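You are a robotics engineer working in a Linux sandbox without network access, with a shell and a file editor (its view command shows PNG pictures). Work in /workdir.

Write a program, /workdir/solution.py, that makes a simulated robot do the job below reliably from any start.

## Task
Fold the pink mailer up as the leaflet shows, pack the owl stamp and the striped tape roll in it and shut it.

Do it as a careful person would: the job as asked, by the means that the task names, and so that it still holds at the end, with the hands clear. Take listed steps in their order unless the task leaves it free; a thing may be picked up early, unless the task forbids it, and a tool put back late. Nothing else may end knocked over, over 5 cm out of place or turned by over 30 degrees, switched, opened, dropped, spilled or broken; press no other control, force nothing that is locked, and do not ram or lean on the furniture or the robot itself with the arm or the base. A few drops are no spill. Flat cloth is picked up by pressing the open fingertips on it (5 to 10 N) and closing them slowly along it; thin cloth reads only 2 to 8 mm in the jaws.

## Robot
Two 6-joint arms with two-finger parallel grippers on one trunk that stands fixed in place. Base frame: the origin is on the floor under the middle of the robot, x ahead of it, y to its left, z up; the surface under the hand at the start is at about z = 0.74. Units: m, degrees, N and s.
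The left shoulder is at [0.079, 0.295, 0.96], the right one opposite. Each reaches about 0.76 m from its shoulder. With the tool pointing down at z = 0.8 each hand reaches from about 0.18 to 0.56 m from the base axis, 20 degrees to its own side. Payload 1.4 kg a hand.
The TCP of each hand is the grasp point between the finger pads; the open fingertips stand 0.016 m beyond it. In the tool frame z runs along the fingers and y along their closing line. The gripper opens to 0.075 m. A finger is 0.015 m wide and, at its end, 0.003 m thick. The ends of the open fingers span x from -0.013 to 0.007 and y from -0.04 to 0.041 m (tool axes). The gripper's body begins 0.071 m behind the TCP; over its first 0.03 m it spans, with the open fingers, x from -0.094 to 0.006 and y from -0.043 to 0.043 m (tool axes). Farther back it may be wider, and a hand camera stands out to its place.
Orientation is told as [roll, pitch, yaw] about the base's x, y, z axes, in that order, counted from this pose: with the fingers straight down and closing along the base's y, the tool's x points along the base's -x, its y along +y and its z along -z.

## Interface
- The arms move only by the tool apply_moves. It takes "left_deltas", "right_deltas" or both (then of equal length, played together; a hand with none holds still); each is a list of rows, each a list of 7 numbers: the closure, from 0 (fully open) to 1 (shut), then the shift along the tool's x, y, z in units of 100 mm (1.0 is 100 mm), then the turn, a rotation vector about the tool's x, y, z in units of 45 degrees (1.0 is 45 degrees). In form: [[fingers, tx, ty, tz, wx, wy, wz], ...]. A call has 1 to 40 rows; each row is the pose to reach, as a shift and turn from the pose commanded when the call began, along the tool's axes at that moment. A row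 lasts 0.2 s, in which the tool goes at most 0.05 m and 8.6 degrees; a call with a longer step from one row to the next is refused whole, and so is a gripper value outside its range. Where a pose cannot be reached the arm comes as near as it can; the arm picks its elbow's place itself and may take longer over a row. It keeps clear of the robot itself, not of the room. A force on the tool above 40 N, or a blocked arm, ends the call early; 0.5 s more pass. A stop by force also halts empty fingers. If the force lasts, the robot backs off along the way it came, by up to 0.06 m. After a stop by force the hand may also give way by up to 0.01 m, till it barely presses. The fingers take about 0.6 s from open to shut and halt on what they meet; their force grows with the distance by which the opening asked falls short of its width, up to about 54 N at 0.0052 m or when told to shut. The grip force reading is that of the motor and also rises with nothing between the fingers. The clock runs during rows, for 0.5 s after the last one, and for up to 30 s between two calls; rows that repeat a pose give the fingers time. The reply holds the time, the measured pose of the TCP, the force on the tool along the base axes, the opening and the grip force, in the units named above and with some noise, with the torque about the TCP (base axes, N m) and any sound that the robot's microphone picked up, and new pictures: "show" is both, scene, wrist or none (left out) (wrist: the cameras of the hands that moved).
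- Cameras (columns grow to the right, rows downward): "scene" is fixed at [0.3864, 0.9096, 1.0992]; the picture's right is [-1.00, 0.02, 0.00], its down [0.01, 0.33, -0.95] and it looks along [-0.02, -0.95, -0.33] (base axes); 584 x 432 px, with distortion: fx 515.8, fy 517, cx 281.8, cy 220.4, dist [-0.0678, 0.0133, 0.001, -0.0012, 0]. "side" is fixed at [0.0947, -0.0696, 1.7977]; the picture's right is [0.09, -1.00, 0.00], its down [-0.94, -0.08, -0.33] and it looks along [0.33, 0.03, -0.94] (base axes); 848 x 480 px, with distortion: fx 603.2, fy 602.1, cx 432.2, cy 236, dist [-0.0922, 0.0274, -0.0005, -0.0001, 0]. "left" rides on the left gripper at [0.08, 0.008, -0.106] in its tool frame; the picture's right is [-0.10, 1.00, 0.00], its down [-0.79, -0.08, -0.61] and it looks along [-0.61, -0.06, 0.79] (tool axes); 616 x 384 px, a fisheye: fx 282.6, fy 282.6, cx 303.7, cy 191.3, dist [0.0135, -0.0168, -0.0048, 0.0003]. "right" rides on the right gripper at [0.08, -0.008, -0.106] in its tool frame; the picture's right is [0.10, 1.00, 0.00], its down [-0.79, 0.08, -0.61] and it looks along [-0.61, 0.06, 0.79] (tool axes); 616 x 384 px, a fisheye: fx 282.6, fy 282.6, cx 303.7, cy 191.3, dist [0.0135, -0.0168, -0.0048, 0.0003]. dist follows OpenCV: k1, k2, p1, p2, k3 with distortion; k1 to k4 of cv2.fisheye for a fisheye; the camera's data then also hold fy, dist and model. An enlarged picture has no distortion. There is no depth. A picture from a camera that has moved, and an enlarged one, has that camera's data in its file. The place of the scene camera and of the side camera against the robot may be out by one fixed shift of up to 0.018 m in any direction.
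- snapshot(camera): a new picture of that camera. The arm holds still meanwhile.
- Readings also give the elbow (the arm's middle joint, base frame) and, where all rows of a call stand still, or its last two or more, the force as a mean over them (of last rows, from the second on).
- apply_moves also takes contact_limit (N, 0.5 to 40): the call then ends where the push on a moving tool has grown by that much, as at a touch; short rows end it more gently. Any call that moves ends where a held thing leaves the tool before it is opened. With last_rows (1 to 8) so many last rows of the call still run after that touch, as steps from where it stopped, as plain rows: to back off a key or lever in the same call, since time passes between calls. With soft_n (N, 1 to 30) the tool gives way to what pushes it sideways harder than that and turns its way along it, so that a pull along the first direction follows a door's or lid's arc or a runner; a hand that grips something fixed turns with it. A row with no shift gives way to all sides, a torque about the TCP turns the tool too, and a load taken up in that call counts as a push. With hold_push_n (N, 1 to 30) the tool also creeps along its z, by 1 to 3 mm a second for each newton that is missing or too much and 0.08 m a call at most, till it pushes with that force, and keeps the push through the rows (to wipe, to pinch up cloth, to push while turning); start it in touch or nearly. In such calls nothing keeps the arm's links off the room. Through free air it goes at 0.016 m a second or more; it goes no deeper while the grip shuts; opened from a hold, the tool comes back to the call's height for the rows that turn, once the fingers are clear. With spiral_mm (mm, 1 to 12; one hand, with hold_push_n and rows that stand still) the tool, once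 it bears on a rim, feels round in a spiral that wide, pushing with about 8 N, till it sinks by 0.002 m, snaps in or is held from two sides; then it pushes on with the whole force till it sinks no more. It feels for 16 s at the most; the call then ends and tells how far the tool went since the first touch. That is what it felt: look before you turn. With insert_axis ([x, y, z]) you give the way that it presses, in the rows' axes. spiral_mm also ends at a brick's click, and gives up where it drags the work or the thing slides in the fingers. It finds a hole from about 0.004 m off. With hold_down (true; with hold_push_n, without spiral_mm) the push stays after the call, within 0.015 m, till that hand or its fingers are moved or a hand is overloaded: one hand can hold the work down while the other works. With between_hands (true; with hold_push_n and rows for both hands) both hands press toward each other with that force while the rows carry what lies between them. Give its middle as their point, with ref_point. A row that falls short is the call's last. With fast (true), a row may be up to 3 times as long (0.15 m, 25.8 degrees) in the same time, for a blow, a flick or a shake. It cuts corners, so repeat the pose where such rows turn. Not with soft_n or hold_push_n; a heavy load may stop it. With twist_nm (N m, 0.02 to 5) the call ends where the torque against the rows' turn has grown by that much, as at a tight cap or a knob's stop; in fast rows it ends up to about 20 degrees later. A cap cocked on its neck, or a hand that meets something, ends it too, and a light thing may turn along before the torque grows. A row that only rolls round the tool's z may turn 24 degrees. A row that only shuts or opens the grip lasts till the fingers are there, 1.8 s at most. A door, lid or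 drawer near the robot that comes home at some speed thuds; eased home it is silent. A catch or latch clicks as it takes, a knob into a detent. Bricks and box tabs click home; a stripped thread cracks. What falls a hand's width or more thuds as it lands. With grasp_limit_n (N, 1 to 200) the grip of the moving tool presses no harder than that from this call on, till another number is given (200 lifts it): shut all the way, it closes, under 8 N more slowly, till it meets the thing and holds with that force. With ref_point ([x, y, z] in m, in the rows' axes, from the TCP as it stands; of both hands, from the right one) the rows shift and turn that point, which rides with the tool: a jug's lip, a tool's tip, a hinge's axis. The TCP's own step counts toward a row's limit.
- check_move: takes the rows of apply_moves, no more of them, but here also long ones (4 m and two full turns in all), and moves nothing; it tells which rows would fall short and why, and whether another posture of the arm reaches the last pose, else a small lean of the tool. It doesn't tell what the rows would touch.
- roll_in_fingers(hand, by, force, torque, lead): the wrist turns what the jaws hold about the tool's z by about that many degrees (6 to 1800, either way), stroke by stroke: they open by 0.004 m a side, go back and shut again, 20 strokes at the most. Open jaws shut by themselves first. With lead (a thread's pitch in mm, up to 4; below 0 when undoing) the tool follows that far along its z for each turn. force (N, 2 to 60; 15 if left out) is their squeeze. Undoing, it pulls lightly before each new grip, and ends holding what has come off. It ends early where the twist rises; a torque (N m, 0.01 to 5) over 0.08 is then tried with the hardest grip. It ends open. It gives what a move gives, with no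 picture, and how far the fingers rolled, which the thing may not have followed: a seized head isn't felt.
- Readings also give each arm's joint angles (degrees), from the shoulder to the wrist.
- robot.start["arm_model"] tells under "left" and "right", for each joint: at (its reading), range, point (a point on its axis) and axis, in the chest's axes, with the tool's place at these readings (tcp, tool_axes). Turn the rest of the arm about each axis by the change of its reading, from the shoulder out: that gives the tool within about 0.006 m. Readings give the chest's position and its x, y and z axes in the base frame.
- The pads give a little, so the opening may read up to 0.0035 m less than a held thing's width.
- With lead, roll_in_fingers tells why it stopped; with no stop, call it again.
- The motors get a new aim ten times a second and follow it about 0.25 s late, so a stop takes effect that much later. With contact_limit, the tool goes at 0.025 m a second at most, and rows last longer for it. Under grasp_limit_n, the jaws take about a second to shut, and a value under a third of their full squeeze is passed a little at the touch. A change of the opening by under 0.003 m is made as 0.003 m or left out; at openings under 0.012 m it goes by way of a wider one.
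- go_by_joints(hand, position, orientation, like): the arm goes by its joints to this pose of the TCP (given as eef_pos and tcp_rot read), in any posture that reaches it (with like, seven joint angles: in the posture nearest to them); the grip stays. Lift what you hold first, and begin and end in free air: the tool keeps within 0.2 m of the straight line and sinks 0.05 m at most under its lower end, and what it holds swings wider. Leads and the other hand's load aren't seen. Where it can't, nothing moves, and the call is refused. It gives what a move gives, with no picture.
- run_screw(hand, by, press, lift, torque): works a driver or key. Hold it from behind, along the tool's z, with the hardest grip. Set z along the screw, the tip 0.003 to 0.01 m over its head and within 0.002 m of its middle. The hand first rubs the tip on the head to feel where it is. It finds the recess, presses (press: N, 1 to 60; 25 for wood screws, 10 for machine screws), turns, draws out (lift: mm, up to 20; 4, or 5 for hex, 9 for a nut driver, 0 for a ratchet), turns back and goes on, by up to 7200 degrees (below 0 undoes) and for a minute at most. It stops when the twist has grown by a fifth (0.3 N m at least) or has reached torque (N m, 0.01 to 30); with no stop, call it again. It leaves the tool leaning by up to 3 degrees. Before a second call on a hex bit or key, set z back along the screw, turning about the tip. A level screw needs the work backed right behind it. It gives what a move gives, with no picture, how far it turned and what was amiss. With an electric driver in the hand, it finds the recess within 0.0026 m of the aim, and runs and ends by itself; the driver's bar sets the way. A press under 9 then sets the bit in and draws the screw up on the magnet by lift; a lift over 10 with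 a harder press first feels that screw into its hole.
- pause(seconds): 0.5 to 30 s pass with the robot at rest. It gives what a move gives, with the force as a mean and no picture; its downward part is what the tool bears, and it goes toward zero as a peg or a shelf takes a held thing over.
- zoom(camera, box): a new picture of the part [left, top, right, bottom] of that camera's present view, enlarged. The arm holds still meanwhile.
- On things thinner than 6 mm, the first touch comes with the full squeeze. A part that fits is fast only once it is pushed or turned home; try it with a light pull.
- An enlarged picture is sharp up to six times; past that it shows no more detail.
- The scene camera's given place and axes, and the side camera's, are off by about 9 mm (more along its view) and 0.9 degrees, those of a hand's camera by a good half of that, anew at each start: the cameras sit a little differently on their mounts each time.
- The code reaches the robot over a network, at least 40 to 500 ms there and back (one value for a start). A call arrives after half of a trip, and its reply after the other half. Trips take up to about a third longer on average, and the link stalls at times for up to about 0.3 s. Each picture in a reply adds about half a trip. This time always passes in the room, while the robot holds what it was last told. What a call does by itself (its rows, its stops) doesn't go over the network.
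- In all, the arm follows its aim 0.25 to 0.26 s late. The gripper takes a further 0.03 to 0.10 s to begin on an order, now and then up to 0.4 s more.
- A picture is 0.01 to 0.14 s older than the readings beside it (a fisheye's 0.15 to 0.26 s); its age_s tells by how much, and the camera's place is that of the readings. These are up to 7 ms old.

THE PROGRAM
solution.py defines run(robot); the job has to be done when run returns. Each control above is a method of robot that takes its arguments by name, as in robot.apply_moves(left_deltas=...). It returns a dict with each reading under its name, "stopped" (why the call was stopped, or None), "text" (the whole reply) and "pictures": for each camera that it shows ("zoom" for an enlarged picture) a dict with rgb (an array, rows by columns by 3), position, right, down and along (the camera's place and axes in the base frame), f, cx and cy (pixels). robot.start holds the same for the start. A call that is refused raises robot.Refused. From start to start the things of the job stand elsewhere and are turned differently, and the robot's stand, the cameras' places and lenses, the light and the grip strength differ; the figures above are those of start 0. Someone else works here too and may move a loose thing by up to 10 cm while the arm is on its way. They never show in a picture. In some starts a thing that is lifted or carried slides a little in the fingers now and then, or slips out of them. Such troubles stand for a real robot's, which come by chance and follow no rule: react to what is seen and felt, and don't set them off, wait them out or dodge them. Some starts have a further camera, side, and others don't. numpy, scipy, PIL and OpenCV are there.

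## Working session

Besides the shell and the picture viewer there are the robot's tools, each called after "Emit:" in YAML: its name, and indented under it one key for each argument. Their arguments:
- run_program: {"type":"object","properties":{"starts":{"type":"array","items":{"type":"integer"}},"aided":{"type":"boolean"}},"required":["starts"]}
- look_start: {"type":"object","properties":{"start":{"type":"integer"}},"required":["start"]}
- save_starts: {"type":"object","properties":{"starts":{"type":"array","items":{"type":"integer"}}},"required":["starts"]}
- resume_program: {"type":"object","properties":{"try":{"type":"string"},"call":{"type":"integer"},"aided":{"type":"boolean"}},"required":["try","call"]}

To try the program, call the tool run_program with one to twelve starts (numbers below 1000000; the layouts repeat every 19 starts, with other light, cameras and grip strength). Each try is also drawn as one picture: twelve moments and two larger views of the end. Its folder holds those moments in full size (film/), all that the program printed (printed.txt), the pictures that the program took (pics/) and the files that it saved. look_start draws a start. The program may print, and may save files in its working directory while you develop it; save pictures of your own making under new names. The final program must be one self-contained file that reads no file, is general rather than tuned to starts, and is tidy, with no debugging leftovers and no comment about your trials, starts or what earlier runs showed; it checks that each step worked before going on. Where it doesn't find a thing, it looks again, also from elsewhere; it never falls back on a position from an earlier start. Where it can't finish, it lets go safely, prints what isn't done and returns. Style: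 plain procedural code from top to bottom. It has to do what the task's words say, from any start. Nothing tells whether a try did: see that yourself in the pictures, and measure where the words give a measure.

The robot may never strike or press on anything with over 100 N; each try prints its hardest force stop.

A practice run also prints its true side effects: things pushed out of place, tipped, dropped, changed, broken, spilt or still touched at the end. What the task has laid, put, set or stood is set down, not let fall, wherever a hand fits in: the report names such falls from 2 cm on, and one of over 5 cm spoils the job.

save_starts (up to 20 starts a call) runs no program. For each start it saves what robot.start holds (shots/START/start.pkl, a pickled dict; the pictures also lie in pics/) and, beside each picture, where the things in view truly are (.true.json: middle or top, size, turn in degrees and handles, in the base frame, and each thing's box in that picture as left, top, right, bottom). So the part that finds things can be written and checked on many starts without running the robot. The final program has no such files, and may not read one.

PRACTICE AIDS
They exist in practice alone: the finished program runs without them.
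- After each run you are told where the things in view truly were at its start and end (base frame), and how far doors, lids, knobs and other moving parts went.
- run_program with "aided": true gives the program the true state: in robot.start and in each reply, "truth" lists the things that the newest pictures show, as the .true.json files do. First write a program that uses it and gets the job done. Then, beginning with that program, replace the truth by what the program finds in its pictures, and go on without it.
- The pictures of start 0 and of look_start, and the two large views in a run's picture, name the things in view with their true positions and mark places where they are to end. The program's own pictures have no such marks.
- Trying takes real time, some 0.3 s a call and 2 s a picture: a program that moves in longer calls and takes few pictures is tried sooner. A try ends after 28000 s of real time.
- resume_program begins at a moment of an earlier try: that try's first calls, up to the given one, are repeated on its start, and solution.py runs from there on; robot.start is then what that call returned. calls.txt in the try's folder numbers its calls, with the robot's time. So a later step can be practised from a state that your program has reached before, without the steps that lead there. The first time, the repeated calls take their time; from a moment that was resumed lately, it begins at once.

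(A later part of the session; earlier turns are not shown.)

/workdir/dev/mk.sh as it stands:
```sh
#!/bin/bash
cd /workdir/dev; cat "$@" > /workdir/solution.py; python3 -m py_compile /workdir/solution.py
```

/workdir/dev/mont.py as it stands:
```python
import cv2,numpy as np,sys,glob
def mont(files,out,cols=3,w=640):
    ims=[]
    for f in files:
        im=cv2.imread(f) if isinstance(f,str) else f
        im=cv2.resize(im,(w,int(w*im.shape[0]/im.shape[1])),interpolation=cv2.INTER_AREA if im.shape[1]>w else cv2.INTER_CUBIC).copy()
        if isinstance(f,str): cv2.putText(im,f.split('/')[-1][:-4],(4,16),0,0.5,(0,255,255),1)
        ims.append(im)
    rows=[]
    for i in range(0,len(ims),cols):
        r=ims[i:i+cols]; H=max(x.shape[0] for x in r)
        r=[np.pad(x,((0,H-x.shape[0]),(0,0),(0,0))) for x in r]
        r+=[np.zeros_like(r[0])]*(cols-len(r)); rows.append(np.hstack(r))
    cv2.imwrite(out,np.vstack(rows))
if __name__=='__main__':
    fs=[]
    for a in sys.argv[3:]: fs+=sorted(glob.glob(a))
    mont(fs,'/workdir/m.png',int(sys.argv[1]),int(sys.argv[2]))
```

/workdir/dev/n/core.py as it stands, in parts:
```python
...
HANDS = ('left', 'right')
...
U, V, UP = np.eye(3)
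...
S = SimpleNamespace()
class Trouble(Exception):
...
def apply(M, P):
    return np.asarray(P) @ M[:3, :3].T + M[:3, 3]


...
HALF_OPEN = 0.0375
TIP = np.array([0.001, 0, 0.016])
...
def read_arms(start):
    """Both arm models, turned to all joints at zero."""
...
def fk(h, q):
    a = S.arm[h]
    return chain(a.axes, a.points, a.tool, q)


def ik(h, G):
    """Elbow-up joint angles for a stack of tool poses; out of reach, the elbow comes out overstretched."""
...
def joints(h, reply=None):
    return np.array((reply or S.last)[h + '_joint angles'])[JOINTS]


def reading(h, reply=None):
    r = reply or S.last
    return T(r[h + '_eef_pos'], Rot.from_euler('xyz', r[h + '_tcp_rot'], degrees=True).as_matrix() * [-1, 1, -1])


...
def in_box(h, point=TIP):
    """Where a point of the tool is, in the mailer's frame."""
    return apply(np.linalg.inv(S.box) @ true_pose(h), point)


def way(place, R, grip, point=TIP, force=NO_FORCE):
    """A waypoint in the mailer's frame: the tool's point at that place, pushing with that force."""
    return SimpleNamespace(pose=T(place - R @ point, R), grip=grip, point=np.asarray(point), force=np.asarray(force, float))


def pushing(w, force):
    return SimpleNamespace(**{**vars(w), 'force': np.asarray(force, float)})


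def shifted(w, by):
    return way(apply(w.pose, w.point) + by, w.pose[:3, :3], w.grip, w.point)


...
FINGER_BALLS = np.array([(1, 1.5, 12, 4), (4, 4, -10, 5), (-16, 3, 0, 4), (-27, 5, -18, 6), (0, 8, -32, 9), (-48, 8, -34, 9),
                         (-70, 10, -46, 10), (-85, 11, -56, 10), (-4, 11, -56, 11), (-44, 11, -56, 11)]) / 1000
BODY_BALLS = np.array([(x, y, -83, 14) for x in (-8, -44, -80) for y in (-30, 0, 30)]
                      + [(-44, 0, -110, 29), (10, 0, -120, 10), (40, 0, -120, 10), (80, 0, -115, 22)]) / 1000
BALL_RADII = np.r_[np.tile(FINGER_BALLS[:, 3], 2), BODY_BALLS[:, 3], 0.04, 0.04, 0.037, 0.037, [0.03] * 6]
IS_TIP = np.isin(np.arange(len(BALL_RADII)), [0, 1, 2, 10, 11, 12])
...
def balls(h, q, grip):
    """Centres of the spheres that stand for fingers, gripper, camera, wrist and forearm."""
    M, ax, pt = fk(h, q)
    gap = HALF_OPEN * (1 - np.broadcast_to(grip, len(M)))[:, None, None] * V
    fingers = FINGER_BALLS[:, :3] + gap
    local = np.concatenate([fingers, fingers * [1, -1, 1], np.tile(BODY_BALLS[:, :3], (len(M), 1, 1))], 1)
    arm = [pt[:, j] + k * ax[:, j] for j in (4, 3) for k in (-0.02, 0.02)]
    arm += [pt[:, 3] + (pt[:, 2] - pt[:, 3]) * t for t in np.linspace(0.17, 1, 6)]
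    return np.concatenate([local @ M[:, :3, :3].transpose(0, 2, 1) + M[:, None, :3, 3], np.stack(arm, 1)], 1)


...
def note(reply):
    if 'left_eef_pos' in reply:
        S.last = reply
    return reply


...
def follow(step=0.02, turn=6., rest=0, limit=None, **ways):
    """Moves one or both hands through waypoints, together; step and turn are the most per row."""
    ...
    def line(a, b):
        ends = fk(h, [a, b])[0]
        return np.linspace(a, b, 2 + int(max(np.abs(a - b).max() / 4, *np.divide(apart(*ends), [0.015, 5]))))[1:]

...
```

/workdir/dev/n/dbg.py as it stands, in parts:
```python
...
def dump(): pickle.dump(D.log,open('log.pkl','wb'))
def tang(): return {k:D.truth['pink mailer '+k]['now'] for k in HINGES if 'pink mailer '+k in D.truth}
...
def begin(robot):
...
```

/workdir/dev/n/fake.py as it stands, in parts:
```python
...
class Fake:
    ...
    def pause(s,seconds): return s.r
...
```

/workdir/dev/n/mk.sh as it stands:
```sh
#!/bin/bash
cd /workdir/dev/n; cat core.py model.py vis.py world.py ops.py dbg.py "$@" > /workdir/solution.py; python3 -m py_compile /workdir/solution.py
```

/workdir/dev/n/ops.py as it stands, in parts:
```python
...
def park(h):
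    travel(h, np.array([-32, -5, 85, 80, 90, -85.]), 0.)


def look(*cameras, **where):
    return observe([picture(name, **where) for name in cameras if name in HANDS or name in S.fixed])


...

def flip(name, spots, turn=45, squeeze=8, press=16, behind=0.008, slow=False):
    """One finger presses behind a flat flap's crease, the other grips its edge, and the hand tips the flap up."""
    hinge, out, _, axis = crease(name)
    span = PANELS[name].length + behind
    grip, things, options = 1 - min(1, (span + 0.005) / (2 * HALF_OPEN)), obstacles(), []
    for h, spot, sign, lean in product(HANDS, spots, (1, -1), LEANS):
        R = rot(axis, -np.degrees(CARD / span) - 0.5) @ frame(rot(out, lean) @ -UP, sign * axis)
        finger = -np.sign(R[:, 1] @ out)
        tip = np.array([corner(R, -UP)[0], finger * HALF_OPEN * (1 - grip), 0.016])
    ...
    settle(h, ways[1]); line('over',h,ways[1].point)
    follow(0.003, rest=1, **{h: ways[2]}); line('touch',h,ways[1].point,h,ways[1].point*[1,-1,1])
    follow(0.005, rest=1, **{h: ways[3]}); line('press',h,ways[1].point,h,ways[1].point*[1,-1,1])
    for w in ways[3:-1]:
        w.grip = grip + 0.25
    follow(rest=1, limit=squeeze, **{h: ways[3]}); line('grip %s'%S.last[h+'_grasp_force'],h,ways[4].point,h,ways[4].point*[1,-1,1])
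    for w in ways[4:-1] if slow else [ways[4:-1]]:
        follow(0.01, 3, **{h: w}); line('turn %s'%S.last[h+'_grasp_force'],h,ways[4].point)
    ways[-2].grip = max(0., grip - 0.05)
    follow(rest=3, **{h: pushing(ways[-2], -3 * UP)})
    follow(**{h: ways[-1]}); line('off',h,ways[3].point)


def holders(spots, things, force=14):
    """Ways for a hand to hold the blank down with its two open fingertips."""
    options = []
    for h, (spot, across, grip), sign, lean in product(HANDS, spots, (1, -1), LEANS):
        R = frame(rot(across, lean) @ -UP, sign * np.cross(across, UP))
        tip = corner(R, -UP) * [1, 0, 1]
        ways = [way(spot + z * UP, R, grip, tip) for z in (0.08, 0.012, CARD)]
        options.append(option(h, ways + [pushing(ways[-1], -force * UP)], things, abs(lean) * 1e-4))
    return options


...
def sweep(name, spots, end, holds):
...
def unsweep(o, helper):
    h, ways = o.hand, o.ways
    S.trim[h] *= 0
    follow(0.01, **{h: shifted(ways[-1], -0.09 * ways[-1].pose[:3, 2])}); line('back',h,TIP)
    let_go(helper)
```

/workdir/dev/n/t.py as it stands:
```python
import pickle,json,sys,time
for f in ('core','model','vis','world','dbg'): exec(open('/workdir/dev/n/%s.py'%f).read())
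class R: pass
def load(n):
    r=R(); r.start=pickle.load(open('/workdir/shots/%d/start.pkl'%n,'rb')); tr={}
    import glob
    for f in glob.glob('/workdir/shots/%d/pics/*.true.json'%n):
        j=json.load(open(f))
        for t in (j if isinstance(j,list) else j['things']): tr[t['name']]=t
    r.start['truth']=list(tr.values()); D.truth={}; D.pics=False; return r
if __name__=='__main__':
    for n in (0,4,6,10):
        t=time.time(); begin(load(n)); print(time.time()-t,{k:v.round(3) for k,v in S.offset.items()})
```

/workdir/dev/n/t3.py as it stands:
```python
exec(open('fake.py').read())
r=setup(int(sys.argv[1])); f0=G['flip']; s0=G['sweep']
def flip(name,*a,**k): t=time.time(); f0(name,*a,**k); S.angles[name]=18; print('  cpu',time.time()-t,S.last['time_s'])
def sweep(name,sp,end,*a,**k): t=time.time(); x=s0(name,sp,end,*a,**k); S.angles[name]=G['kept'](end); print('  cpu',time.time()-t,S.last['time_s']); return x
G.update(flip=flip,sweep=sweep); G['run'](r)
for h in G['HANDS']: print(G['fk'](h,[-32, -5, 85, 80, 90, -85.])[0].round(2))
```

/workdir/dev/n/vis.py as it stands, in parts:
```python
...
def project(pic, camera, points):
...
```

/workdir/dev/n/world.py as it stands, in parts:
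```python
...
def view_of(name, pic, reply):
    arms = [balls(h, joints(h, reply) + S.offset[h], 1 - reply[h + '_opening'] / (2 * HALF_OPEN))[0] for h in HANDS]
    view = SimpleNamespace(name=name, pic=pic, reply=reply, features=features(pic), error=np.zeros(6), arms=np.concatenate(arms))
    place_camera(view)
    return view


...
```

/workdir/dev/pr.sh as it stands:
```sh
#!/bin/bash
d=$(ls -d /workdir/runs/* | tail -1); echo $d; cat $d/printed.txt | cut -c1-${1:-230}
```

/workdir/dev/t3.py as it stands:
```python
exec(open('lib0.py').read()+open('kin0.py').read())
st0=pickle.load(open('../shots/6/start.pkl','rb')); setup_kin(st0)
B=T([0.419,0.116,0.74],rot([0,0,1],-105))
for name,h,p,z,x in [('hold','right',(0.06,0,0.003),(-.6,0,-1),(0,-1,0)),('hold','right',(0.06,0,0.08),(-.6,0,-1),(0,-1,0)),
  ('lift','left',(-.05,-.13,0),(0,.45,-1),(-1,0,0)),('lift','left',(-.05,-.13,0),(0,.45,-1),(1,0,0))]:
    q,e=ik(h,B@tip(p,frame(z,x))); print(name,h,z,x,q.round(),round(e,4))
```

```bash
cd /workdir/dev; ./pr.sh 200 | sed -n 4,46p
```

```text
5 see left,right,scene 0.78  t7 box 419,116,-105,0
flip front wall right 0.03 [54 45 99 7 82 -20] [-0.5 0.04 -0.86] [0.87 0.03 -0.5] [45 -43.6 8]
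7 see right 0.82  t14 box 419,116,-105,0
9 over t17 r[44.2 -43.8 8.1] F[-0.7 -0.3 -1.4] o75.0 box 419,116,-105,0
10 touch t19 r[44.3 -45 4.7] F[-2.1 0.4 -4.2] o75.0 r[44.3 -119.9 0.9] F[-2.1 0.4 -4.2] o75.0 box 419,116,-105,0
11 press t24 r[48.3 -48.4 -0.1] F[-1.3 -0.5 -18.2] o74.7 r[48.3 -123.4 -1.8] F[-1.3 -0.5 -18.2] o74.7 box 419,116,-105,0
12 grip 5.9 t30 r[48.1 -49.5 0] F[-1.2 -0.6 -18.1] o68.5 r[48.1 -122.2 -1.9] F[-1.2 -0.6 -18.1] o68.5 box 417,116,-105,0
13 turn 4.9 t31 r[49.1 -47.5 -0.4] F[-0.6 -2.2 -16.8] o68.5 box 417,116,-105,0 fw=1.8
14 turn 9.8 t33 r[49 -47.8 -0.1] F[-0.6 -2.3 -16.5] o66.2 box 417,116,-105,0 fw=8.4
15 turn 9.1 t34 r[49.2 -47.6 -0.1] F[-0.7 -2.4 -16.1] o66.0 box 417,116,-105,0 fw=14.5
16 turn 6.1 t35 r[49.2 -46.6 -0.6] F[-0.3 -2.4 -15.5] o65.8 box 417,116,-105,0 fw=21.2
17 turn 5.0 t36 r[49 -45.8 -0.5] F[-0.4 -2.3 -15.3] o65.3 box 417,116,-105,0 fw=27.5
18 turn 5.4 t38 r[48.4 -47 -1.1] F[-0.1 -1.9 -14.9] o62.3 box 417,116,-105,0 fw=33.2
19 turn 0.1 t40 r[48.7 -47 -3.2] F[0.3 -1.5 -14.3] o57.3 box 419,116,-105,0 fw=12
20 turn 0.2 t41 r[48.9 -46.8 -4.5] F[0.1 -1.1 -14.2] o57.0 box 419,116,-105,0 fw=12
22 off t45 r[64.9 -37.3 72] F[0.7 1.1 0.9] o75.0 box 421,114,-104,0 fw=12
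flip left back ear left 0.029 [11 61 63 46 86 -4] [0.06 0.17 -0.98] [0.01 -0.98 -0.17] [-77 78 8.1]
25 see left 0.89  t55 box 421,114,-104,0 fw=12
27 over t58 l[-77 78.3 8] F[0.3 0 -0.7] o60.0 box 421,114,-104,0 fw=12
28 touch t60 l[-76.7 77.8 5.5] F[0.4 0.6 -2.7] o60.0 l[-136.3 77.9 1.7] F[0.4 0.6 -2.7] o60.0 box 421,114,-104,0 fw=12
29 press t63 l[-79.3 75.3 2.9] F[-0.1 -0.1 -17.6] o59.8 l[-139 75.3 0.5] F[-0.1 -0.1 -17.6] o59.8 box 421,114,-104,0 fw=12
30 grip 9.8 t69 l[-81.2 75.5 2.7] F[-0.1 -0.1 -17.6] o53.1 l[-137.8 75.3 0.5] F[-0.1 -0.1 -17.6] o53.1 box 422,116,-104,0 fw=12
31 turn 16.2 t73 l[-78.3 77 2.6] F[-0.7 -0.6 -15.4] o42.6 box 420,113,-104,0 fw=12 lbe=44
33 off t77 l[-62.1 70.9 73.8] F[1.5 -0.7 1.3] o60.3 box 418,111,-104,0 fw=12 lbe=16.6
flip right back ear left 0.032 [39 61 63 38 101 21] [-0.06 0.34 -0.94] [-0.02 -0.94 -0.34] [77 78 8.1]
35 see left 0.89  t79 box 418,111,-104,0 fw=12 lbe=16.6
37 over t82 l[76.6 78.3 8.6] F[0.3 0.1 -0.9] o60.3 box 418,111,-104,0 fw=12 lbe=16.6
38 touch t84 l[77 78.5 4.1] F[0.3 0.4 -2] o60.3 l[136.6 78.6 0.3] F[0.3 0.4 -2] o60.3 box 418,111,-104,0 fw=12 lbe=16.6
39 press t87 l[77 76 2] F[0.5 0 -13] o60.0 l[136.6 76.1 -1] F[0.5 0 -13] o60.0 box 418,111,-104,0 fw=12 lbe=16.6
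40 grip 3.6 t93 l[78.7 76.2 1.8] F[0.6 0.1 -13.1] o55.2 l[135.3 76.1 -1.1] F[0.6 0.1 -13.1] o55.2 box 418,110,-104,0 fw=12 lbe=16.6
41 turn 0.1 t97 l[74 75.2 -4.7] F[0.7 -0.9 -9.7] o40.7 box 418,110,-104,0 fw=12 lbe=16.6
43 off t101 l[63.2 60.5 72.4] F[-0.8 -0.1 1.4] o60.0 box 417,111,-104,0 fw=12 lbe=16.6
flip left lid wing left 0.03 [12 65 59 26 86 -1] [0.05 0.5 -0.86] [0.03 -0.87 -0.5] [-68.5 173 8.2]
45 see left 0.98  t103 box 417,111,-104,0 fw=12 lbe=16.6
47 over t106 l[-68.6 173.2 8.3] F[-0.1 0.4 -0.9] o67.2 box 417,111,-104,0 fw=12 lbe=16.6
48 touch t108 l[-68.4 172.7 4.9] F[-0.1 1.4 -2.6] o66.9 l[-135.3 172.7 1.2] F[-0.1 1.4 -2.6] o66.9 box 417,111,-104,0 fw=12 lbe=16.6
49 press t114 l[-69.7 167.5 0.7] F[-0.7 0.8 -17.8] o66.9 l[-136.6 167.8 -1.4] F[-0.7 0.8 -17.8] o66.9 box 417,111,-104,0 fw=12 lbe=16.6
50 grip 6.8 t120 l[-71.5 167.7 0.7] F[-0.7 0.7 -17.7] o60.3 l[-135.5 167.8 -1.3] F[-0.7 0.7 -17.7] o60.3 box 419,113,-104,0 fw=12 lbe=16.6
51 turn 5.0 t121 l[-68.8 167.2 0.5] F[-2.2 0 -16.9] o60.3 box 419,113,-104,0 fw=12 lbe=16.6 llw=1.3
52 turn 5.3 t122 l[-68.8 166.5 0.3] F[-2.2 0.2 -16.8] o60.0 box 419,113,-104,0 fw=12 lbe=16.6 llw=8.6
53 turn 8.2 t123 l[-70.1 166.9 0.5] F[-2.1 -0.1 -16.4] o57.5 box 419,113,-104,0 fw=12 lbe=16.6 llw=15.5
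54 turn 6.7 t124 l[-69.2 167.9 1.4] F[-2.2 -0.3 -16.1] o57.3 box 419,113,-104,0 fw=12 lbe=16.6 llw=22.2
55 turn 5.4 t126 l[-69.7 167.5 0.2] F[-1.9 -0.6 -15.4] o54.1 box 418,112,-104,0 fw=12 lbe=16.6 llw=27.7
```

```bash
cd /workdir/dev/n; cat > t6.py <<'EOF'
import pickle,glob
exec(open('core.py').read())
np.set_printoptions(precision=2,suppress=True,linewidth=200)
A=[];b=[]
for run,pairs in (('018',[(10,11),(28,29),(38,39),(48,49),(66,67)]),):
    L=pickle.load(open(glob.glob('/workdir/runs/%s*/log.pkl'%run)[0],'rb')); read_arms(L[0]['r'])
    for i,j in pairs:
        s=[pickle.loads(L[k]['state']) for k in (i+1,j+1)]; h='right' if i==10 else 'left'
        q=[ik(h,reading(h,L[k]['r']))[0] for k in (i,j)]; c=[ik(h,x['command'][h])[0] for x in s]
        M,ax,pt=fk(h,q[0]); tip=apply(M[0],TIP); J=np.cross(ax[0],tip-pt[0]).T*np.pi/180*1000
        d=(c[1]-q[1])-(c[0]-q[0]); print(h,'dq',q[1]-q[0],'defl',d,'tip',J@(q[1]-q[0]),'defl tip',J@d)
        A.append(J*d); b.append(J@(q[1]-q[0]))
A=np.concatenate(A); b=np.concatenate(b)
for G in (np.ones((6,1)),np.kron(np.eye(2),np.ones((3,1)))):
    x=np.linalg.lstsq(A@G,b,rcond=None)[0]; print(x,(A@G@x-b).reshape(-1,3))
EOF
python3 t6.py
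```

```text
right dq [-0.29  0.23  0.32  0.38 -1.24  0.37] defl [0.29 4.86 2.9  8.25 0.39 0.77] tip [-4.27 -3.01 -3.96] defl tip [-43.72 -59.96 -66.58]
left dq [0.24 0.21 0.01 0.33 1.52 0.04] defl [-0.24  4.92  2.54 -0.75  0.88 -0.59] tip [-1.78  3.23 -1.91] defl tip [-28.71  10.93 -49.6 ]
left dq [-0.29 -0.04  0.36  0.07 -1.14  0.03] defl [ 0.29  4.09  1.8   1.88 -0.95  0.58] tip [-2.46  0.64 -1.71] defl tip [-30.59  16.62 -44.81]
left dq [ 0.3   0.24 -0.13  1.14  1.24 -0.72] defl [-0.3   5.95  3.73  6.69  1.22 -0.37] tip [-4.62  2.55 -3.36] defl tip [-70.22  22.42 -86.74]
left dq [ 0.51 -0.04  0.47 -0.45  1.3   0.33] defl [-0.52  4.01  1.34 -4.    0.25 -0.54] tip [-1.01  0.57 -1.45] defl tip [ -6.32   4.63 -33.  ]
[0.06] [[ 1.84 -0.32  0.26]
 [ 0.18 -2.62 -0.85]
 [ 0.76  0.28 -0.78]
 [ 0.72 -1.31 -1.46]
 [ 0.66 -0.32 -0.38]]
[0.05 0.08] [[ 1.48 -0.91  0.33]
 [ 0.55 -2.62 -0.47]
 [ 0.69  0.24 -0.46]
 [ 0.29 -1.12 -1.09]
 [ 1.35 -0.31 -0.29]]
```

```bash
cd /workdir/dev/n; python3 - <<'EOF'
s=open('ops.py').read()
a=s.index("    ways[-2].grip = max(0., grip - 0.05)"); b=s.index('def holders(')
s=s[:a]+'''    R, wide = ways[-2].pose[:3, :3], min(S.last[h + '_opening'] / 2 + 0.004, HALF_OPEN)
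    tip = ways[-2].point * [1, 0, 1] + np.sign(ways[-2].point[1]) * wide * V
    free = way(in_box(h, tip - np.sign(tip[1]) * 0.004 * V), R, 1 - wide / HALF_OPEN, tip)
    follow(rest=1, limit=200, **{h: pushing(free, -6 * UP)}); line('open',h,tip)
    follow(**{h: [shifted(free, z * UP) for z in (0.015, 0.06)]}); line('off',h,tip)


'''+s[b:]
s=s.replace("turn=45, squeeze=8, press=16","turn=45, squeeze=11, press=18")
open('ops.py','w').write(s)
EOF
cat > e1.py <<'EOF'


def job():
    for h in HANDS: park(h)
    look('left','right','scene')
    flip('front wall',[k*0.045*U for k in (-1,1)])
    look('scene')
    if tang()['front wall']<8: return
    W=[k*0.035*U for k in (-1,1)]
    unsweep(*sweep('front wall',W,95,[(u*U-0.025*V,U,0.) for u in (-.04,0,.04)]))
    look('scene')
    o,hp=sweep('front wall',W,160,[(u*U+v*V,U,0.) for u in (-.04,0,.04) for v in (.035,)])
    unsweep(o,hp); look('scene','side')
    note(S.robot.pause(seconds=20)); line('wait')


def run(robot):
    begin(robot)
    try: job()
    except Trouble as e: print('TROUBLE',e)
    finally: dump()
EOF
./mk.sh e1.py; sed -i "s/^G.update(flip/G['tang']=lambda:S.angles\nG.update(flip/" t3.py; python3 t3.py 6 | grep -v '^ *\['
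```

```text
flip front wall right 0.025 [55 44 101 6 82 -19] [-0.5 0.04 -0.86] [0.87 0.03 -0.5] [45 -43.6 8]
  cpu 0.11702752113342285 27.400000000000002
sweep front wall left 0.012546172056468663 [[4 27 165 -45 72 89]
  cpu 1.4847664833068848 56.400000000000006
sweep front wall left 0.026999240406708133 [[-2 26 156 -29 56 90]
  cpu 2.1460039615631104 88.60000000000001
```

Emit:
run_program:
  starts: [6]
  aided: true

```text
start 6: the program ran to its end; ended at 107 s after 44 calls; force stops 0; side effects: mailer is still touched; picture: runs/019_start6/film.png
truly, at the start (base frame, m): pink mailer middle [0.419, 0.116, 0.741], turned -105.0 degrees; owl stamp middle [0.41, -0.171, 0.753], turned 165.0 degrees; pink mailer inside top [0.423, 0.115, 0.743], turned -105.0 degrees; striped tape roll middle [0.383, -0.249, 0.753], turned -20.0 degrees; order tray middle [0.397, -0.209, 0.744], turned 160.0 degrees; pink mailer right inner wall middle [0.371, -0.067, 0.741], turned to -0.0 degrees (shut 90.0, open 0.0); pink mailer right wall top middle [0.38, -0.034, 0.741], turned to -0.0 degrees (shut 90.0, open 0.0); pink mailer front wall middle [0.339, 0.137, 0.741], turned to 0.0 degrees (shut 90.0, open 0.0); pink mailer right outer wall middle [0.388, 0.0, 0.741], turned to -0.0 degrees (shut 90.0, open 0.0); pink mailer right front ear middle [0.313, 0.032, 0.741], turned to -0.0 degrees (shut 90.0, open 0.0); pink mailer left front ear middle [0.367, 0.24, 0.741], turned to -0.0 degrees (shut 90.0, open 0.0); pink mailer right back ear middle [0.471, -0.009, 0.741], turned to 0.0 degrees (shut 90.0, open 0.0); pink mailer left outer wall middle [0.449, 0.232, 0.741], turned to -0.0 degrees (shut 90.0, open 0.0); pink mailer right lid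 wing middle [0.552, -0.023, 0.741], turned to 0.0 degrees (shut 90.0, open 0.0); pink mailer left wall top middle [0.458, 0.266, 0.741], turned to -0.0 degrees (shut 90.0, open 0.0); pink mailer back wall middle [0.499, 0.095, 0.741], turned to -0.0 degrees (shut 90.0, open 0.0)
truly, at the end (base frame, m): pink mailer middle [0.423, 0.111, 0.741], turned -105.0 degrees; owl stamp middle [0.411, -0.173, 0.753], turned 165.0 degrees; pink mailer inside top [0.427, 0.11, 0.743], turned -105.0 degrees; striped tape roll middle [0.383, -0.25, 0.753], turned -20.0 degrees; pink mailer back wall middle [0.503, 0.088, 0.741], turned to 0.0 degrees (shut 90.0, open 0.0); pink mailer left back ear middle [0.53, 0.193, 0.742], turned to 0.0 degrees (shut 90.0, open 0.0); pink mailer left outer wall middle [0.455, 0.226, 0.742], turned to 0.0 degrees (shut 90.0, open 0.0); pink mailer front wall middle [0.354, 0.13, 0.766], turned to 50.9 degrees (shut 90.0, open 0.0); pink mailer left wall top middle [0.464, 0.26, 0.742], turned to -0.0 degrees (shut 90.0, open 0.0); pink mailer left front ear middle [0.384, 0.233, 0.765], turned to -0.0 degrees (shut 90.0, open 0.0); pink mailer lid middle [0.582, 0.067, 0.742], turned to 0.0 degrees (shut 90.0, open 0.0); pink mailer left lid wing middle [0.608, 0.163, 0.742], turned to 0.0 degrees (shut 90.0, open 0.0); pink mailer right back ear middle [0.473, -0.015, 0.742], turned to 0.0 degrees (shut 90.0, open 0.0); pink mailer left inner wall middle [0.473, 0.293, 0.742], turned to -0.0 degrees (shut 90.0, open 0.0); pink mailer right outer wall middle [0.391, -0.005, 0.742], turned to 0.1 degrees (shut 90.0, open 0.0); pink mailer right wall top middle [0.382, -0.039, 0.742], turned to 0.0 degrees (shut 90.0, open 0.0)
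truly, parts that move: pink mailer right inner wall turns from 90 (shut) to 0 (open) degrees: -0 at the start, -0 to -0 on the way, 0 at the end; pink mailer right wall top turns from 90 (shut) to 0 (open) degrees: -0 at the start, -0 to -0 on the way, 0 at the end; pink mailer front wall turns from 90 (shut) to 0 (open) degrees: 0 at the start, 0 to 95 on the way, 50.9 at the end; pink mailer right outer wall turns from 90 (shut) to 0 (open) degrees: -0 at the start, -0 to 0.1 on the way, 0.1 at the end; pink mailer right front ear turns from 90 (shut) to 0 (open) degrees: -0 at the start, -0 to -0 on the way, 0 at the end; pink mailer left front ear turns from 90 (shut) to 0 (open) degrees: -0 at the start, -0 to -0 on the way, -0 at the end; pink mailer right back ear turns from 90 (shut) to 0 (open) degrees: 0 at the start, 0 to 0 on the way, 0 at the end; pink mailer left outer wall turns from 90 (shut) to 0 (open) degrees: -0 at the start, -0 to 0.1 on the way, 0 at the end
116,-105,0 fw=13.5
15 off t38 r[49.3 -56.6 54.9] F[0.9 0.8 0.6] o63.3 box 417,115,-104,0 fw=13.5
16 see scene 0.93  t38 box 417,115,-104,0 fw=13.5
sweep front wall left 0.012128488001522664 [[-5 34 158 -36 54 86]
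 [1 26 146 -19 57 92]] [0.43 0.52 -0.74] [0.87 0 0.5]
18 see right 0.92  t45 box 417,115,-104,0 fw=13.5
21 hold t52 r[41.5 -26.2 0.1] F[0.6 0.2 -14.4] o74.7 box 417,115,-104,0 fw=13.5
23 see left 0.79  t58 box 417,115,-104,0 fw=13.5
24 ready t60 l[-35.8 -129.1 15.2] F[1.5 1.2 -1.3] o0.0 box 417,115,-104,0 fw=13.5
25 sweep [-35 -111.6 19.7] miss 1.8 t62 l[-35 -112.1 21.4] F[1.9 2 -1.2] o0.0 r[41.5 -25.7 0.3] F[0.5 0.1 -14.5] o75.0 box 418,114,-105,0 fw=13.9
26 sweep [-35 -106.6 31.6] miss 0.7 t64 l[-34.6 -107.2 31.2] F[0.9 2.3 0.6] o0.0 r[41.5 -25.7 0.2] F[0.5 0.1 -14.4] o75.0 box 418,114,-105,0 fw=23.2
27 sweep [-35 -99.3 42.2] miss 6.8 t65 l[-36 -105.2 39.1] F[3.4 5.9 -1.6] o0.0 r[41.6 -25.7 0.4] F[0.5 0.1 -14.5] o75.0 box 418,114,-105,0 fw=28.2
28 sweep [-35 -90 51.1] miss 4.6 t67 l[-34.7 -94.3 49.7] F[4.2 8 -2.6] o0.0 r[42.7 -22.6 0.4] F[0.4 -0.2 -14.5] o75.0 box 422,111,-105,0 fw=38.9
29 sweep [-35 -79 57.9] miss 11.5 t69 l[-33.6 -69.9 64.8] F[0.8 4.9 -0.7] o0.0 r[42.9 -21.9 0.2] F[0.4 -0.2 -14.4] o75.0 box 423,111,-105,0 fw=65.7
30 sweep [-35 -62.9 44.8] miss 22.5 t71 l[-35.9 -44.5 57.7] F[-1.3 4.2 0.4] o0.0 r[42.8 -21.8 0.3] F[0.4 -0.2 -14.5] o75.0 box 423,111,-105,0 fw=86.9
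31 sweep [-35 -53.8 46.2] miss 17.3 t73 l[-40.7 -40 54.9] F[-0.1 4.6 -2.3] o0.0 r[42.8 -21.8 0.2] F[0.4 -0.2 -14.4] o75.0 box 423,111,-105,0 fw=91.6
32 sweep [-35 -49.2 46.2] miss 14.2 t74 l[-42.1 -37.9 51.1] F[0.6 3.8 -2.8] o0.0 r[42.8 -21.7 0.2] F[0.4 -0.2 -14.5] o75.0 box 423,111,-105,0 fw=95
   box moved [2.4 6.8] 1.0
34 see left,scene 0.87  t74 box 423,111,-105,0 fw=94.9
35 back t77 l[-69.6 -98.6 111] F[-1.2 -1.5 1.8] o0.0 box 423,111,-105,0 fw=50.9
37 see scene 0.96  t81 box 423,111,-105,0 fw=50.9
sweep front wall right 0.01005092697066532 [[68 45 100 2 118 -35]
 [58 48 99 -4 112 -45]] [-0.43 0.52 -0.74] [0.88 0.43 -0.21]
40 see left 0.89  t95 box 423,111,-105,0 fw=50.9
43 hold t101 l[-39.9 34.1 2.4] F[-0.2 -0.8 -15.2] o74.7 box 423,111,-105,0 fw=50.9
   MSG 44 ['right hand out of reach, approached as far as the arm can: row 21 (row 21: the arm would meet the other arm; short by 0.026 m and 2.0 degrees)']
TROUBLE a move was cut short: out of reach, approached as far as the arm can: row 21 (row 21: the arm would meet the other arm; short by 0.026 m and 2.0 degrees)
```

```bash
cd /workdir/dev; ./pr.sh 200 | sed -n 4,60p
```

```text
5 see left,right,scene 0.77  t7 box 419,116,-105,0
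flip front wall right 0.025 [54 45 99 7 82 -20] [-0.5 0.04 -0.86] [0.87 0.03 -0.5] [45 -43.6 8]
7 see right 0.81  t14 box 419,116,-105,0
9 over t17 r[45 -44 7.4] F[-0.5 -0.1 -1] o75.0 box 419,116,-105,0
10 touch t19 r[44.7 -44.4 4.8] F[-2.2 0.3 -4] o75.0 r[44.9 -119.3 1] F[-2.2 0.3 -4] o75.0 box 419,116,-105,0
11 press t24 r[49.2 -48.4 -0.6] F[-1.2 -0.7 -19.9] o74.7 r[49.2 -123.4 -2.2] F[-1.2 -0.7 -19.9] o74.7 box 419,116,-105,0
12 grip 6.8 t30 r[49.4 -49.4 -0.7] F[-1.2 -0.7 -19.9] o69.2 r[49.5 -122 -2.4] F[-1.2 -0.7 -19.9] o69.2 box 417,116,-105,0
13 turn 0.2 t34 r[49.8 -46.7 -5.3] F[0.3 -1.1 -15.7] o55.4 box 419,116,-105,0 fw=13.5
14 open t36 r[47.4 -54.4 2.3] F[-0.3 -0.5 -6.9] o62.8 box 419,116,-105,0 fw=13.5
15 off t38 r[49.3 -56.6 54.9] F[0.9 0.8 0.6] o63.3 box 417,115,-104,0 fw=13.5
16 see scene 0.93  t38 box 417,115,-104,0 fw=13.5
sweep front wall left 0.012128488001522664 [[-5 34 158 -36 54 86]
 [1 26 146 -19 57 92]] [0.43 0.52 -0.74] [0.87 0 0.5]
18 see right 0.92  t45 box 417,115,-104,0 fw=13.5
21 hold t52 r[41.5 -26.2 0.1] F[0.6 0.2 -14.4] o74.7 box 417,115,-104,0 fw=13.5
23 see left 0.79  t58 box 417,115,-104,0 fw=13.5
24 ready t60 l[-35.8 -129.1 15.2] F[1.5 1.2 -1.3] o0.0 box 417,115,-104,0 fw=13.5
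25 sweep [-35 -111.6 19.7] miss 1.8 t62 l[-35 -112.1 21.4] F[1.9 2 -1.2] o0.0 r[41.5 -25.7 0.3] F[0.5 0.1 -14.5] o75.0 box 418,114,-105,0 fw=13.9
26 sweep [-35 -106.6 31.6] miss 0.7 t64 l[-34.6 -107.2 31.2] F[0.9 2.3 0.6] o0.0 r[41.5 -25.7 0.2] F[0.5 0.1 -14.4] o75.0 box 418,114,-105,0 fw=23.2
27 sweep [-35 -99.3 42.2] miss 6.8 t65 l[-36 -105.2 39.1] F[3.4 5.9 -1.6] o0.0 r[41.6 -25.7 0.4] F[0.5 0.1 -14.5] o75.0 box 418,114,-105,0 fw=28.2
28 sweep [-35 -90 51.1] miss 4.6 t67 l[-34.7 -94.3 49.7] F[4.2 8 -2.6] o0.0 r[42.7 -22.6 0.4] F[0.4 -0.2 -14.5] o75.0 box 422,111,-105,0 fw=38.9
29 sweep [-35 -79 57.9] miss 11.5 t69 l[-33.6 -69.9 64.8] F[0.8 4.9 -0.7] o0.0 r[42.9 -21.9 0.2] F[0.4 -0.2 -14.4] o75.0 box 423,111,-105,0 fw=65.7
30 sweep [-35 -62.9 44.8] miss 22.5 t71 l[-35.9 -44.5 57.7] F[-1.3 4.2 0.4] o0.0 r[42.8 -21.8 0.3] F[0.4 -0.2 -14.5] o75.0 box 423,111,-105,0 fw=86.9
31 sweep [-35 -53.8 46.2] miss 17.3 t73 l[-40.7 -40 54.9] F[-0.1 4.6 -2.3] o0.0 r[42.8 -21.8 0.2] F[0.4 -0.2 -14.4] o75.0 box 423,111,-105,0 fw=91.6
32 sweep [-35 -49.2 46.2] miss 14.2 t74 l[-42.1 -37.9 51.1] F[0.6 3.8 -2.8] o0.0 r[42.8 -21.7 0.2] F[0.4 -0.2 -14.5] o75.0 box 423,111,-105,0 fw=95
   box moved [2.4 6.8] 1.0
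34 see left,scene 0.87  t74 box 423,111,-105,0 fw=94.9
35 back t77 l[-69.6 -98.6 111] F[-1.2 -1.5 1.8] o0.0 box 423,111,-105,0 fw=50.9
37 see scene 0.96  t81 box 423,111,-105,0 fw=50.9
sweep front wall right 0.01005092697066532 [[68 45 100 2 118 -35]
 [58 48 99 -4 112 -45]] [-0.43 0.52 -0.74] [0.88 0.43 -0.21]
40 see left 0.89  t95 box 423,111,-105,0 fw=50.9
43 hold t101 l[-39.9 34.1 2.4] F[-0.2 -0.8 -15.2] o74.7 box 423,111,-105,0 fw=50.9
   MSG 44 ['right hand out of reach, approached as far as the arm can: row 21 (row 21: the arm would meet the other arm; short by 0.026 m and 2.0 degrees)']
TROUBLE a move was cut short: out of reach, approached as far as the arm can: row 21 (row 21: the arm would meet the other arm; short by 0.026 m and 2.0 degrees)
```

```bash
cd /workdir/dev/n
cat > t7.py <<'EOF'
import pickle
exec(open('core.py').read())
np.set_printoptions(precision=1,suppress=True,linewidth=200)
st=pickle.load(open('/workdir/shots/6/start.pkl','rb')); read_arms(st); S.last=st
B=pickle.load(open('../clearB.pkl','rb')); print(len(B))
names=['f%d'%i for i in range(10)]*2+['body']*9+['motor','st1','st2','cam','J5a','J5b','J4a','J4b']+['fore%d'%i for i in range(6)]
rows=[]
for b in B:
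    A_,B_=balls('left',ik('left',b[1]),b[0])[0],balls('right',ik('right',b[2]),b[0])[0]
    d=np.linalg.norm(A_[:,None]-B_,axis=-1)-BALL_RADII[:,None]-BALL_RADII; i,j=np.unravel_index(d.argmin(),d.shape); rows.append((d.min()*1000,names[i],names[j],b[0]))
for r in sorted(rows)[::-1][:25]: print('%.0f %s %s %s'%r,end=' | ')
print()
for r in sorted(rows)[:25]: print('%.0f %s %s %s'%r,end=' | ')
print()
for n in sorted(set(names)):
    e=[r[0] for r in rows if n in r[1:3]]
    if e: print(n,len(e),np.percentile(e,[0,25,50,75,100]))
L=pickle.load(open('/workdir/runs/019_start6/log.pkl','rb')); r=L[44]['r']; s=pickle.loads(L[44]['state']); read_arms(L[0]['r'])
A_,B_=balls('left',ik('left',s['command']['left']),0)[0],balls('right',joints('right',r),1)[0]
d=np.linalg.norm(A_[:,None]-B_,axis=-1)-BALL_RADII[:,None]-BALL_RADII
for k in np.argsort(d.ravel())[:4]: i,j=np.unravel_index(k,d.shape); print(d[i,j]*1000,names[i],names[j])
print(s['offset'])
EOF
python3 t7.py
```

```text
170
15 J5a J5a 0 | 15 f8 J5a 0 | 14 cam J5a 0 | 13 cam J5a 0 | 13 f7 J5a 0 | 12 J4a J5a 1 | 11 cam J5a 1 | 11 cam J5a 0 | 9 fore0 J5a 1 | 9 J5a J5a 1 | 8 cam J5a 1 | 8 f8 J5a 0 | 8 J5a f7 0 | 7 cam J5a 1 | 7 J5b J5a 1 | 7 cam J4a 0 | 6 cam J5a 0 | 6 J5a J5a 1 | 6 J5b J5a 1 | 5 J5b J5a 0 | 5 cam J5a 1 | 5 J5b fore2 1 | 5 J5b J5a 1 | 5 f8 f2 0 | 4 f6 cam 0 | 
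-40 cam motor 1 | -40 motor cam 1 | -38 cam motor 1 | -31 cam motor 1 | -28 cam cam 1 | -27 cam motor 0 | -25 cam body 0 | -24 cam motor 1 | -21 cam J5b 0 | -21 cam body 1 | -21 cam motor 1 | -21 cam f6 0 | -20 body body 1 | -20 cam f8 1 | -20 cam body 0 | -19 f9 body 1 | -18 motor f7 0 | -18 f8 body 1 | -18 body body 1 | -17 body body 0 | -17 cam J5b 0 | -17 cam f4 1 | -17 f7 body 1 | -17 body body 1 | -17 f6 body 1 | 
J4a 9 [-9.6 -2.3 -1.4 -0.8 11.7]
J4b 6 [-14.8  -6.   -4.2  -2.8  -0.6]
J5a 73 [-15.   -5.6  -1.    5.4  14.9]
J5b 29 [-21.4  -8.3  -5.5  -0.    7. ]
body 58 [-24.9 -15.2  -9.9  -3.    3.3]
cam 56 [-39.9 -17.9  -9.1  -0.7  14.1]
f0 1 [-2.4 -2.4 -2.4 -2.4 -2.4]
f1 2 [-9.8 -9.7 -9.6 -9.6 -9.5]
f2 1 [4.5 4.5 4.5 4.5 4.5]
f4 6 [-17.  -15.4 -11.9 -10.7  -2.1]
f5 10 [-14.6 -10.2  -9.9  -9.5  -3. ]
f6 11 [-20.5 -14.5 -12.  -10.6   3.9]
f7 20 [-18.4 -12.3  -4.1   0.1  13.2]
f8 16 [-20.3 -12.6  -5.7  -2.   14.7]
f9 4 [-18.9 -13.3  -7.1  -2.4  -1.2]
fore0 1 [8.7 8.7 8.7 8.7 8.7]
fore1 1 [-9.6 -9.6 -9.6 -9.6 -9.6]
fore2 2 [-5.5 -3.  -0.5  2.1  4.6]
motor 13 [-39.9 -31.  -20.8 -13.3  -8. ]
st2 1 [-6.3 -6.3 -6.3 -6.3 -6.3]
57.97576654407489 fore3 J5a
58.3946563804921 fore2 body
59.06393717086821 fore1 body
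59.98329095553392 fore1 f7
{'left': array([ 0.5, -0.2,  0.4, -3.8, -0.1, -0.7]), 'right': array([-1.7,  0.1,  0.6, -1.7,  0.1,  4.9]), 'scene': array([ 0., -0., -0.,  0.,  0., -0.]), 'side': array([ 0., -0., -0., -0.,  0., -0.])}
```

```bash
cd /workdir/dev/n; cat >> t7.py <<'EOF'
A_=balls('left',joints('left',r),0)[0]
d=np.linalg.norm(A_[:,None]-B_,axis=-1)-BALL_RADII[:,None]-BALL_RADII
for k in np.argsort(d.ravel())[:4]: i,j=np.unravel_index(k,d.shape); print(d[i,j]*1000,names[i],names[j])
print(joints('left',r),ik('left',s['command']['left']),joints('right',r),joints('right',L[43]['r']))
EOF
python3 t7.py | tail -5; cd /workdir; ls runs/019*/film; python3 dev/mont.py 2 900 'runs/019*/film/*end*'
```

```text
50.1709304520706 fore3 J5a
51.14368335979035 fore2 J5a
61.89226501552482 fore1 body
63.08946734349657 fore4 J5a
[20.6 64.2 57.4 62.4 90.2  5.5] [[20.5 68.6 60.  58.  90.5  5.3]] [ 50.6  28.6  95.   28.  113.1 -47.7] [-31.9  -4.9  85.1  79.8  90.3 -84.7]
00_0s.png
01_7s.png
02_25s.png
03_30s.png
04_45s.png
05_52s.png
06_64s.png
07_69s.png
08_81s.png
09_89s.png
10_101s.png
11_107s.pngTraceback (most recent call last):
  File "/workdir/dev/mont.py", line 18, in <module>
    mont(fs,'/workdir/m.png',int(sys.argv[1]),int(sys.argv[2]))
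    ~~~~^^^^^^^^^^^^^^^^^^^^^^^^^^^^^^^^^^^^^^^^^^^^^^^^^^^^^^^
  File "/workdir/dev/mont.py", line 14, in mont
    cv2.imwrite(out,np.vstack(rows))
                    ~~~~~~~~~^^^^^^
    return _nx.concatenate(arrs, 0, dtype=dtype, casting=casting)
           ~~~~~~~~~~~~~~~^^^^^^^^^^^^^^^^^^^^^^^^^^^^^^^^^^^^^^^
ValueError: need at least one array to concatenate
```

View /workdir/runs/019_start6/film.png

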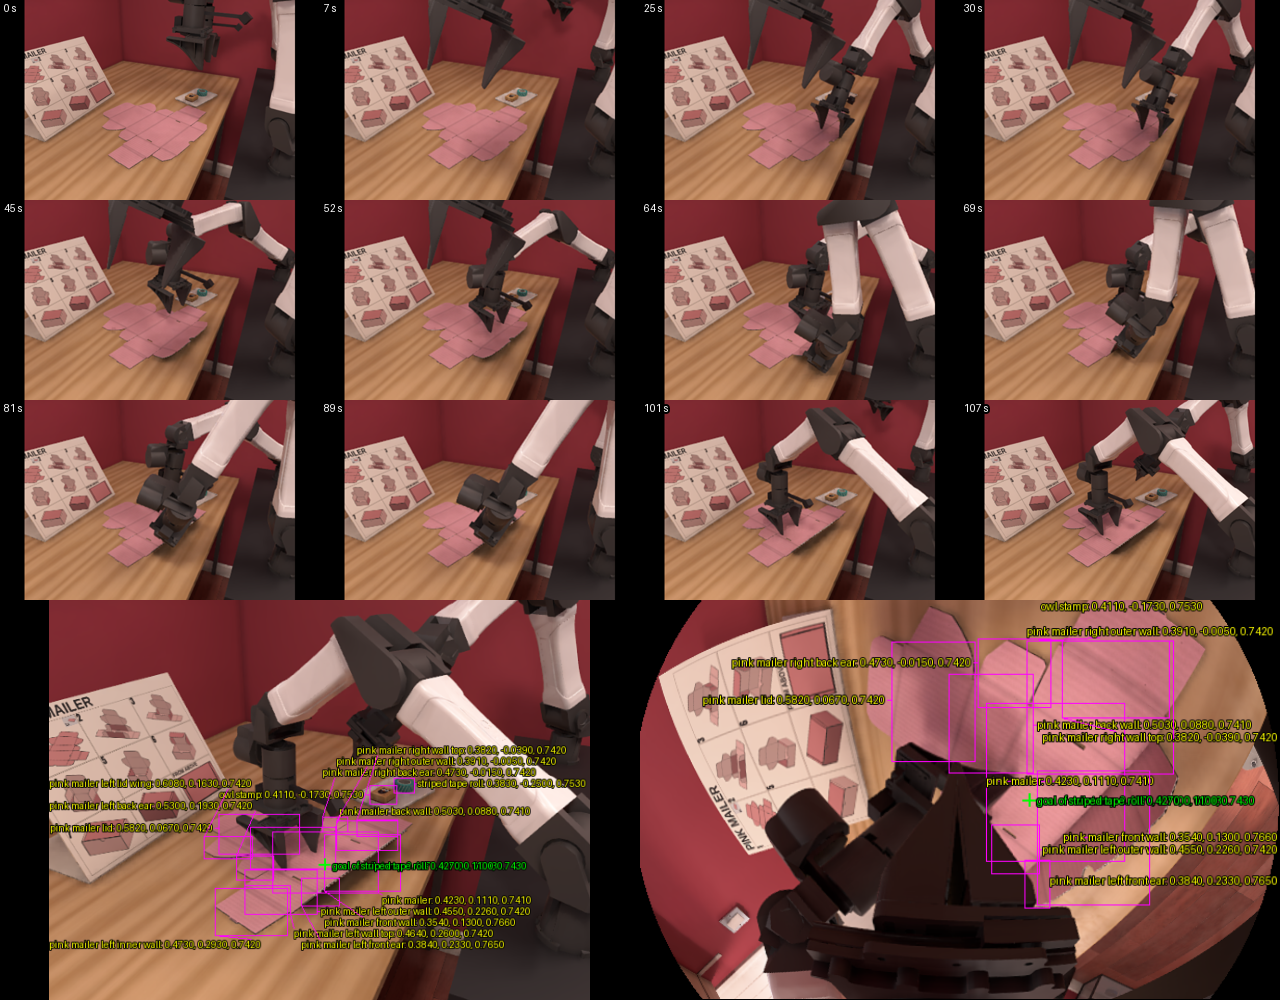

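```bash
cd /workdir/dev/n; python3 - <<'EOF'
import pickle
exec(open('core.py').read())
np.set_printoptions(precision=3,suppress=True,linewidth=200)
st=pickle.load(open('/workdir/shots/6/start.pkl','rb')); read_arms(st)
for h in HANDS: print(S.arm[h].points,S.arm[h].axes)
s=open('core.py').read()
s=s.replace("BALL_RADII = np.r_[np.tile(FINGER_BALLS[:, 3], 2), BODY_BALLS[:, 3], 0.04, 0.04, 0.037, 0.037, [0.03] * 6]",
"BALL_RADII = np.r_[np.tile(FINGER_BALLS[:, 3], 2), BODY_BALLS[:, 3], 0.045, 0.04, 0.04, 0.038, [0.033] * 4, 0.045, 0.05, [0.042] * 4]")
s=s.replace("""    arm = [pt[:, j] + k * ax[:, j] for j in (4, 3) for k in (-0.02, 0.02)]
    arm += [pt[:, 3] + (pt[:, 2] - pt[:, 3]) * t for t in np.linspace(0.17, 1, 6)]
""","""    arm = [pt[:, j] + k * ax[:, j] for j, k in ((4, -0.026), (4, 0.02), (3, -0.02), (3, 0.02))]
    forearm = pt[:, 2] - pt[:, 3]
    arm += [pt[:, 3] + t * (0.94 * forearm + 0.23 * np.cross(ax[:, 2], forearm)) for t in np.linspace(0.2, 0.95, 5)]
    arm += [pt[:, 2] + t * (pt[:, 1] - pt[:, 2]) for t in np.linspace(0, 0.8, 5)]
""")
s=s.replace("(-44, 0, -110, 29), (10, 0, -120, 10), (40, 0, -120, 10), (80, 0, -115, 22)","(-44, 0, -115, 29), (10, 0, -120, 10), (40, 0, -120, 10), (80, 0, -115, 20)")
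open('core.py','w').write(s)
EOF
cat > t5.py <<'EOF'
exec(open('t.py').read().split("if __name__")[0])
sys.path.append('..'); from mont import mont
ims=[]
for n in (4,10):
    r=load(n); vars(S).pop('tb',0); begin(r)
    for k in ('scene','side'):
        v=view_of(k,r.start['pictures'][k],r.start); im=np.clip(cv2.resize(v.pic['rgb'][:,:,::-1],None,fx=2,fy=2).astype(float)*1.6,0,255).astype(np.uint8)
        for c,rad in zip(v.arms,np.tile(BALL_RADII,2)):
            q=(project(v.pic,v.camera,c)[0]+.5)*2; cv2.circle(im,tuple(q.round().astype(int)),int(2*v.pic['f']*rad/np.linalg.norm(c-v.camera[:3,3])),(0,255,0),1)
        ims.append(im)
mont(ims,'/workdir/m.png',2,800)
EOF
python3 t5.py
```

```text
[[ 0.06   0.3    0.919]
 [ 0.08   0.3    0.96 ]
 [ 0.08   0.3    1.224]
 [ 0.02   0.3    1.469]
 [-0.019  0.3    1.543]
 [ 0.02   0.265  1.543]] [[ 0.  0. -1.]
 [-0.  1.  0.]
 [-0.  1. -0.]
 [-0.  1. -0.]
 [-1. -0.  0.]
 [-0.  1.  0.]]
[[ 0.06  -0.3    0.919]
 [ 0.08  -0.3    0.96 ]
 [ 0.08  -0.3    1.224]
 [ 0.02  -0.3    1.469]
 [-0.019 -0.3    1.543]
 [ 0.02  -0.265  1.543]] [[ 0.  0.  1.]
 [-0.  1.  0.]
 [-0.  1. -0.]
 [-0.  1.  0.]
 [ 1.  0.  0.]
 [ 0.  1.  0.]]
0 see scene,side 0.91  t0 box 310,173,-79,0
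0 see right,left 0.91  t0 box 310,173,-79,0
0 see scene,side 0.94  t0 box 347,149,-29,0
0 see right,left 0.88  t0 box 347,149,-29,0
```

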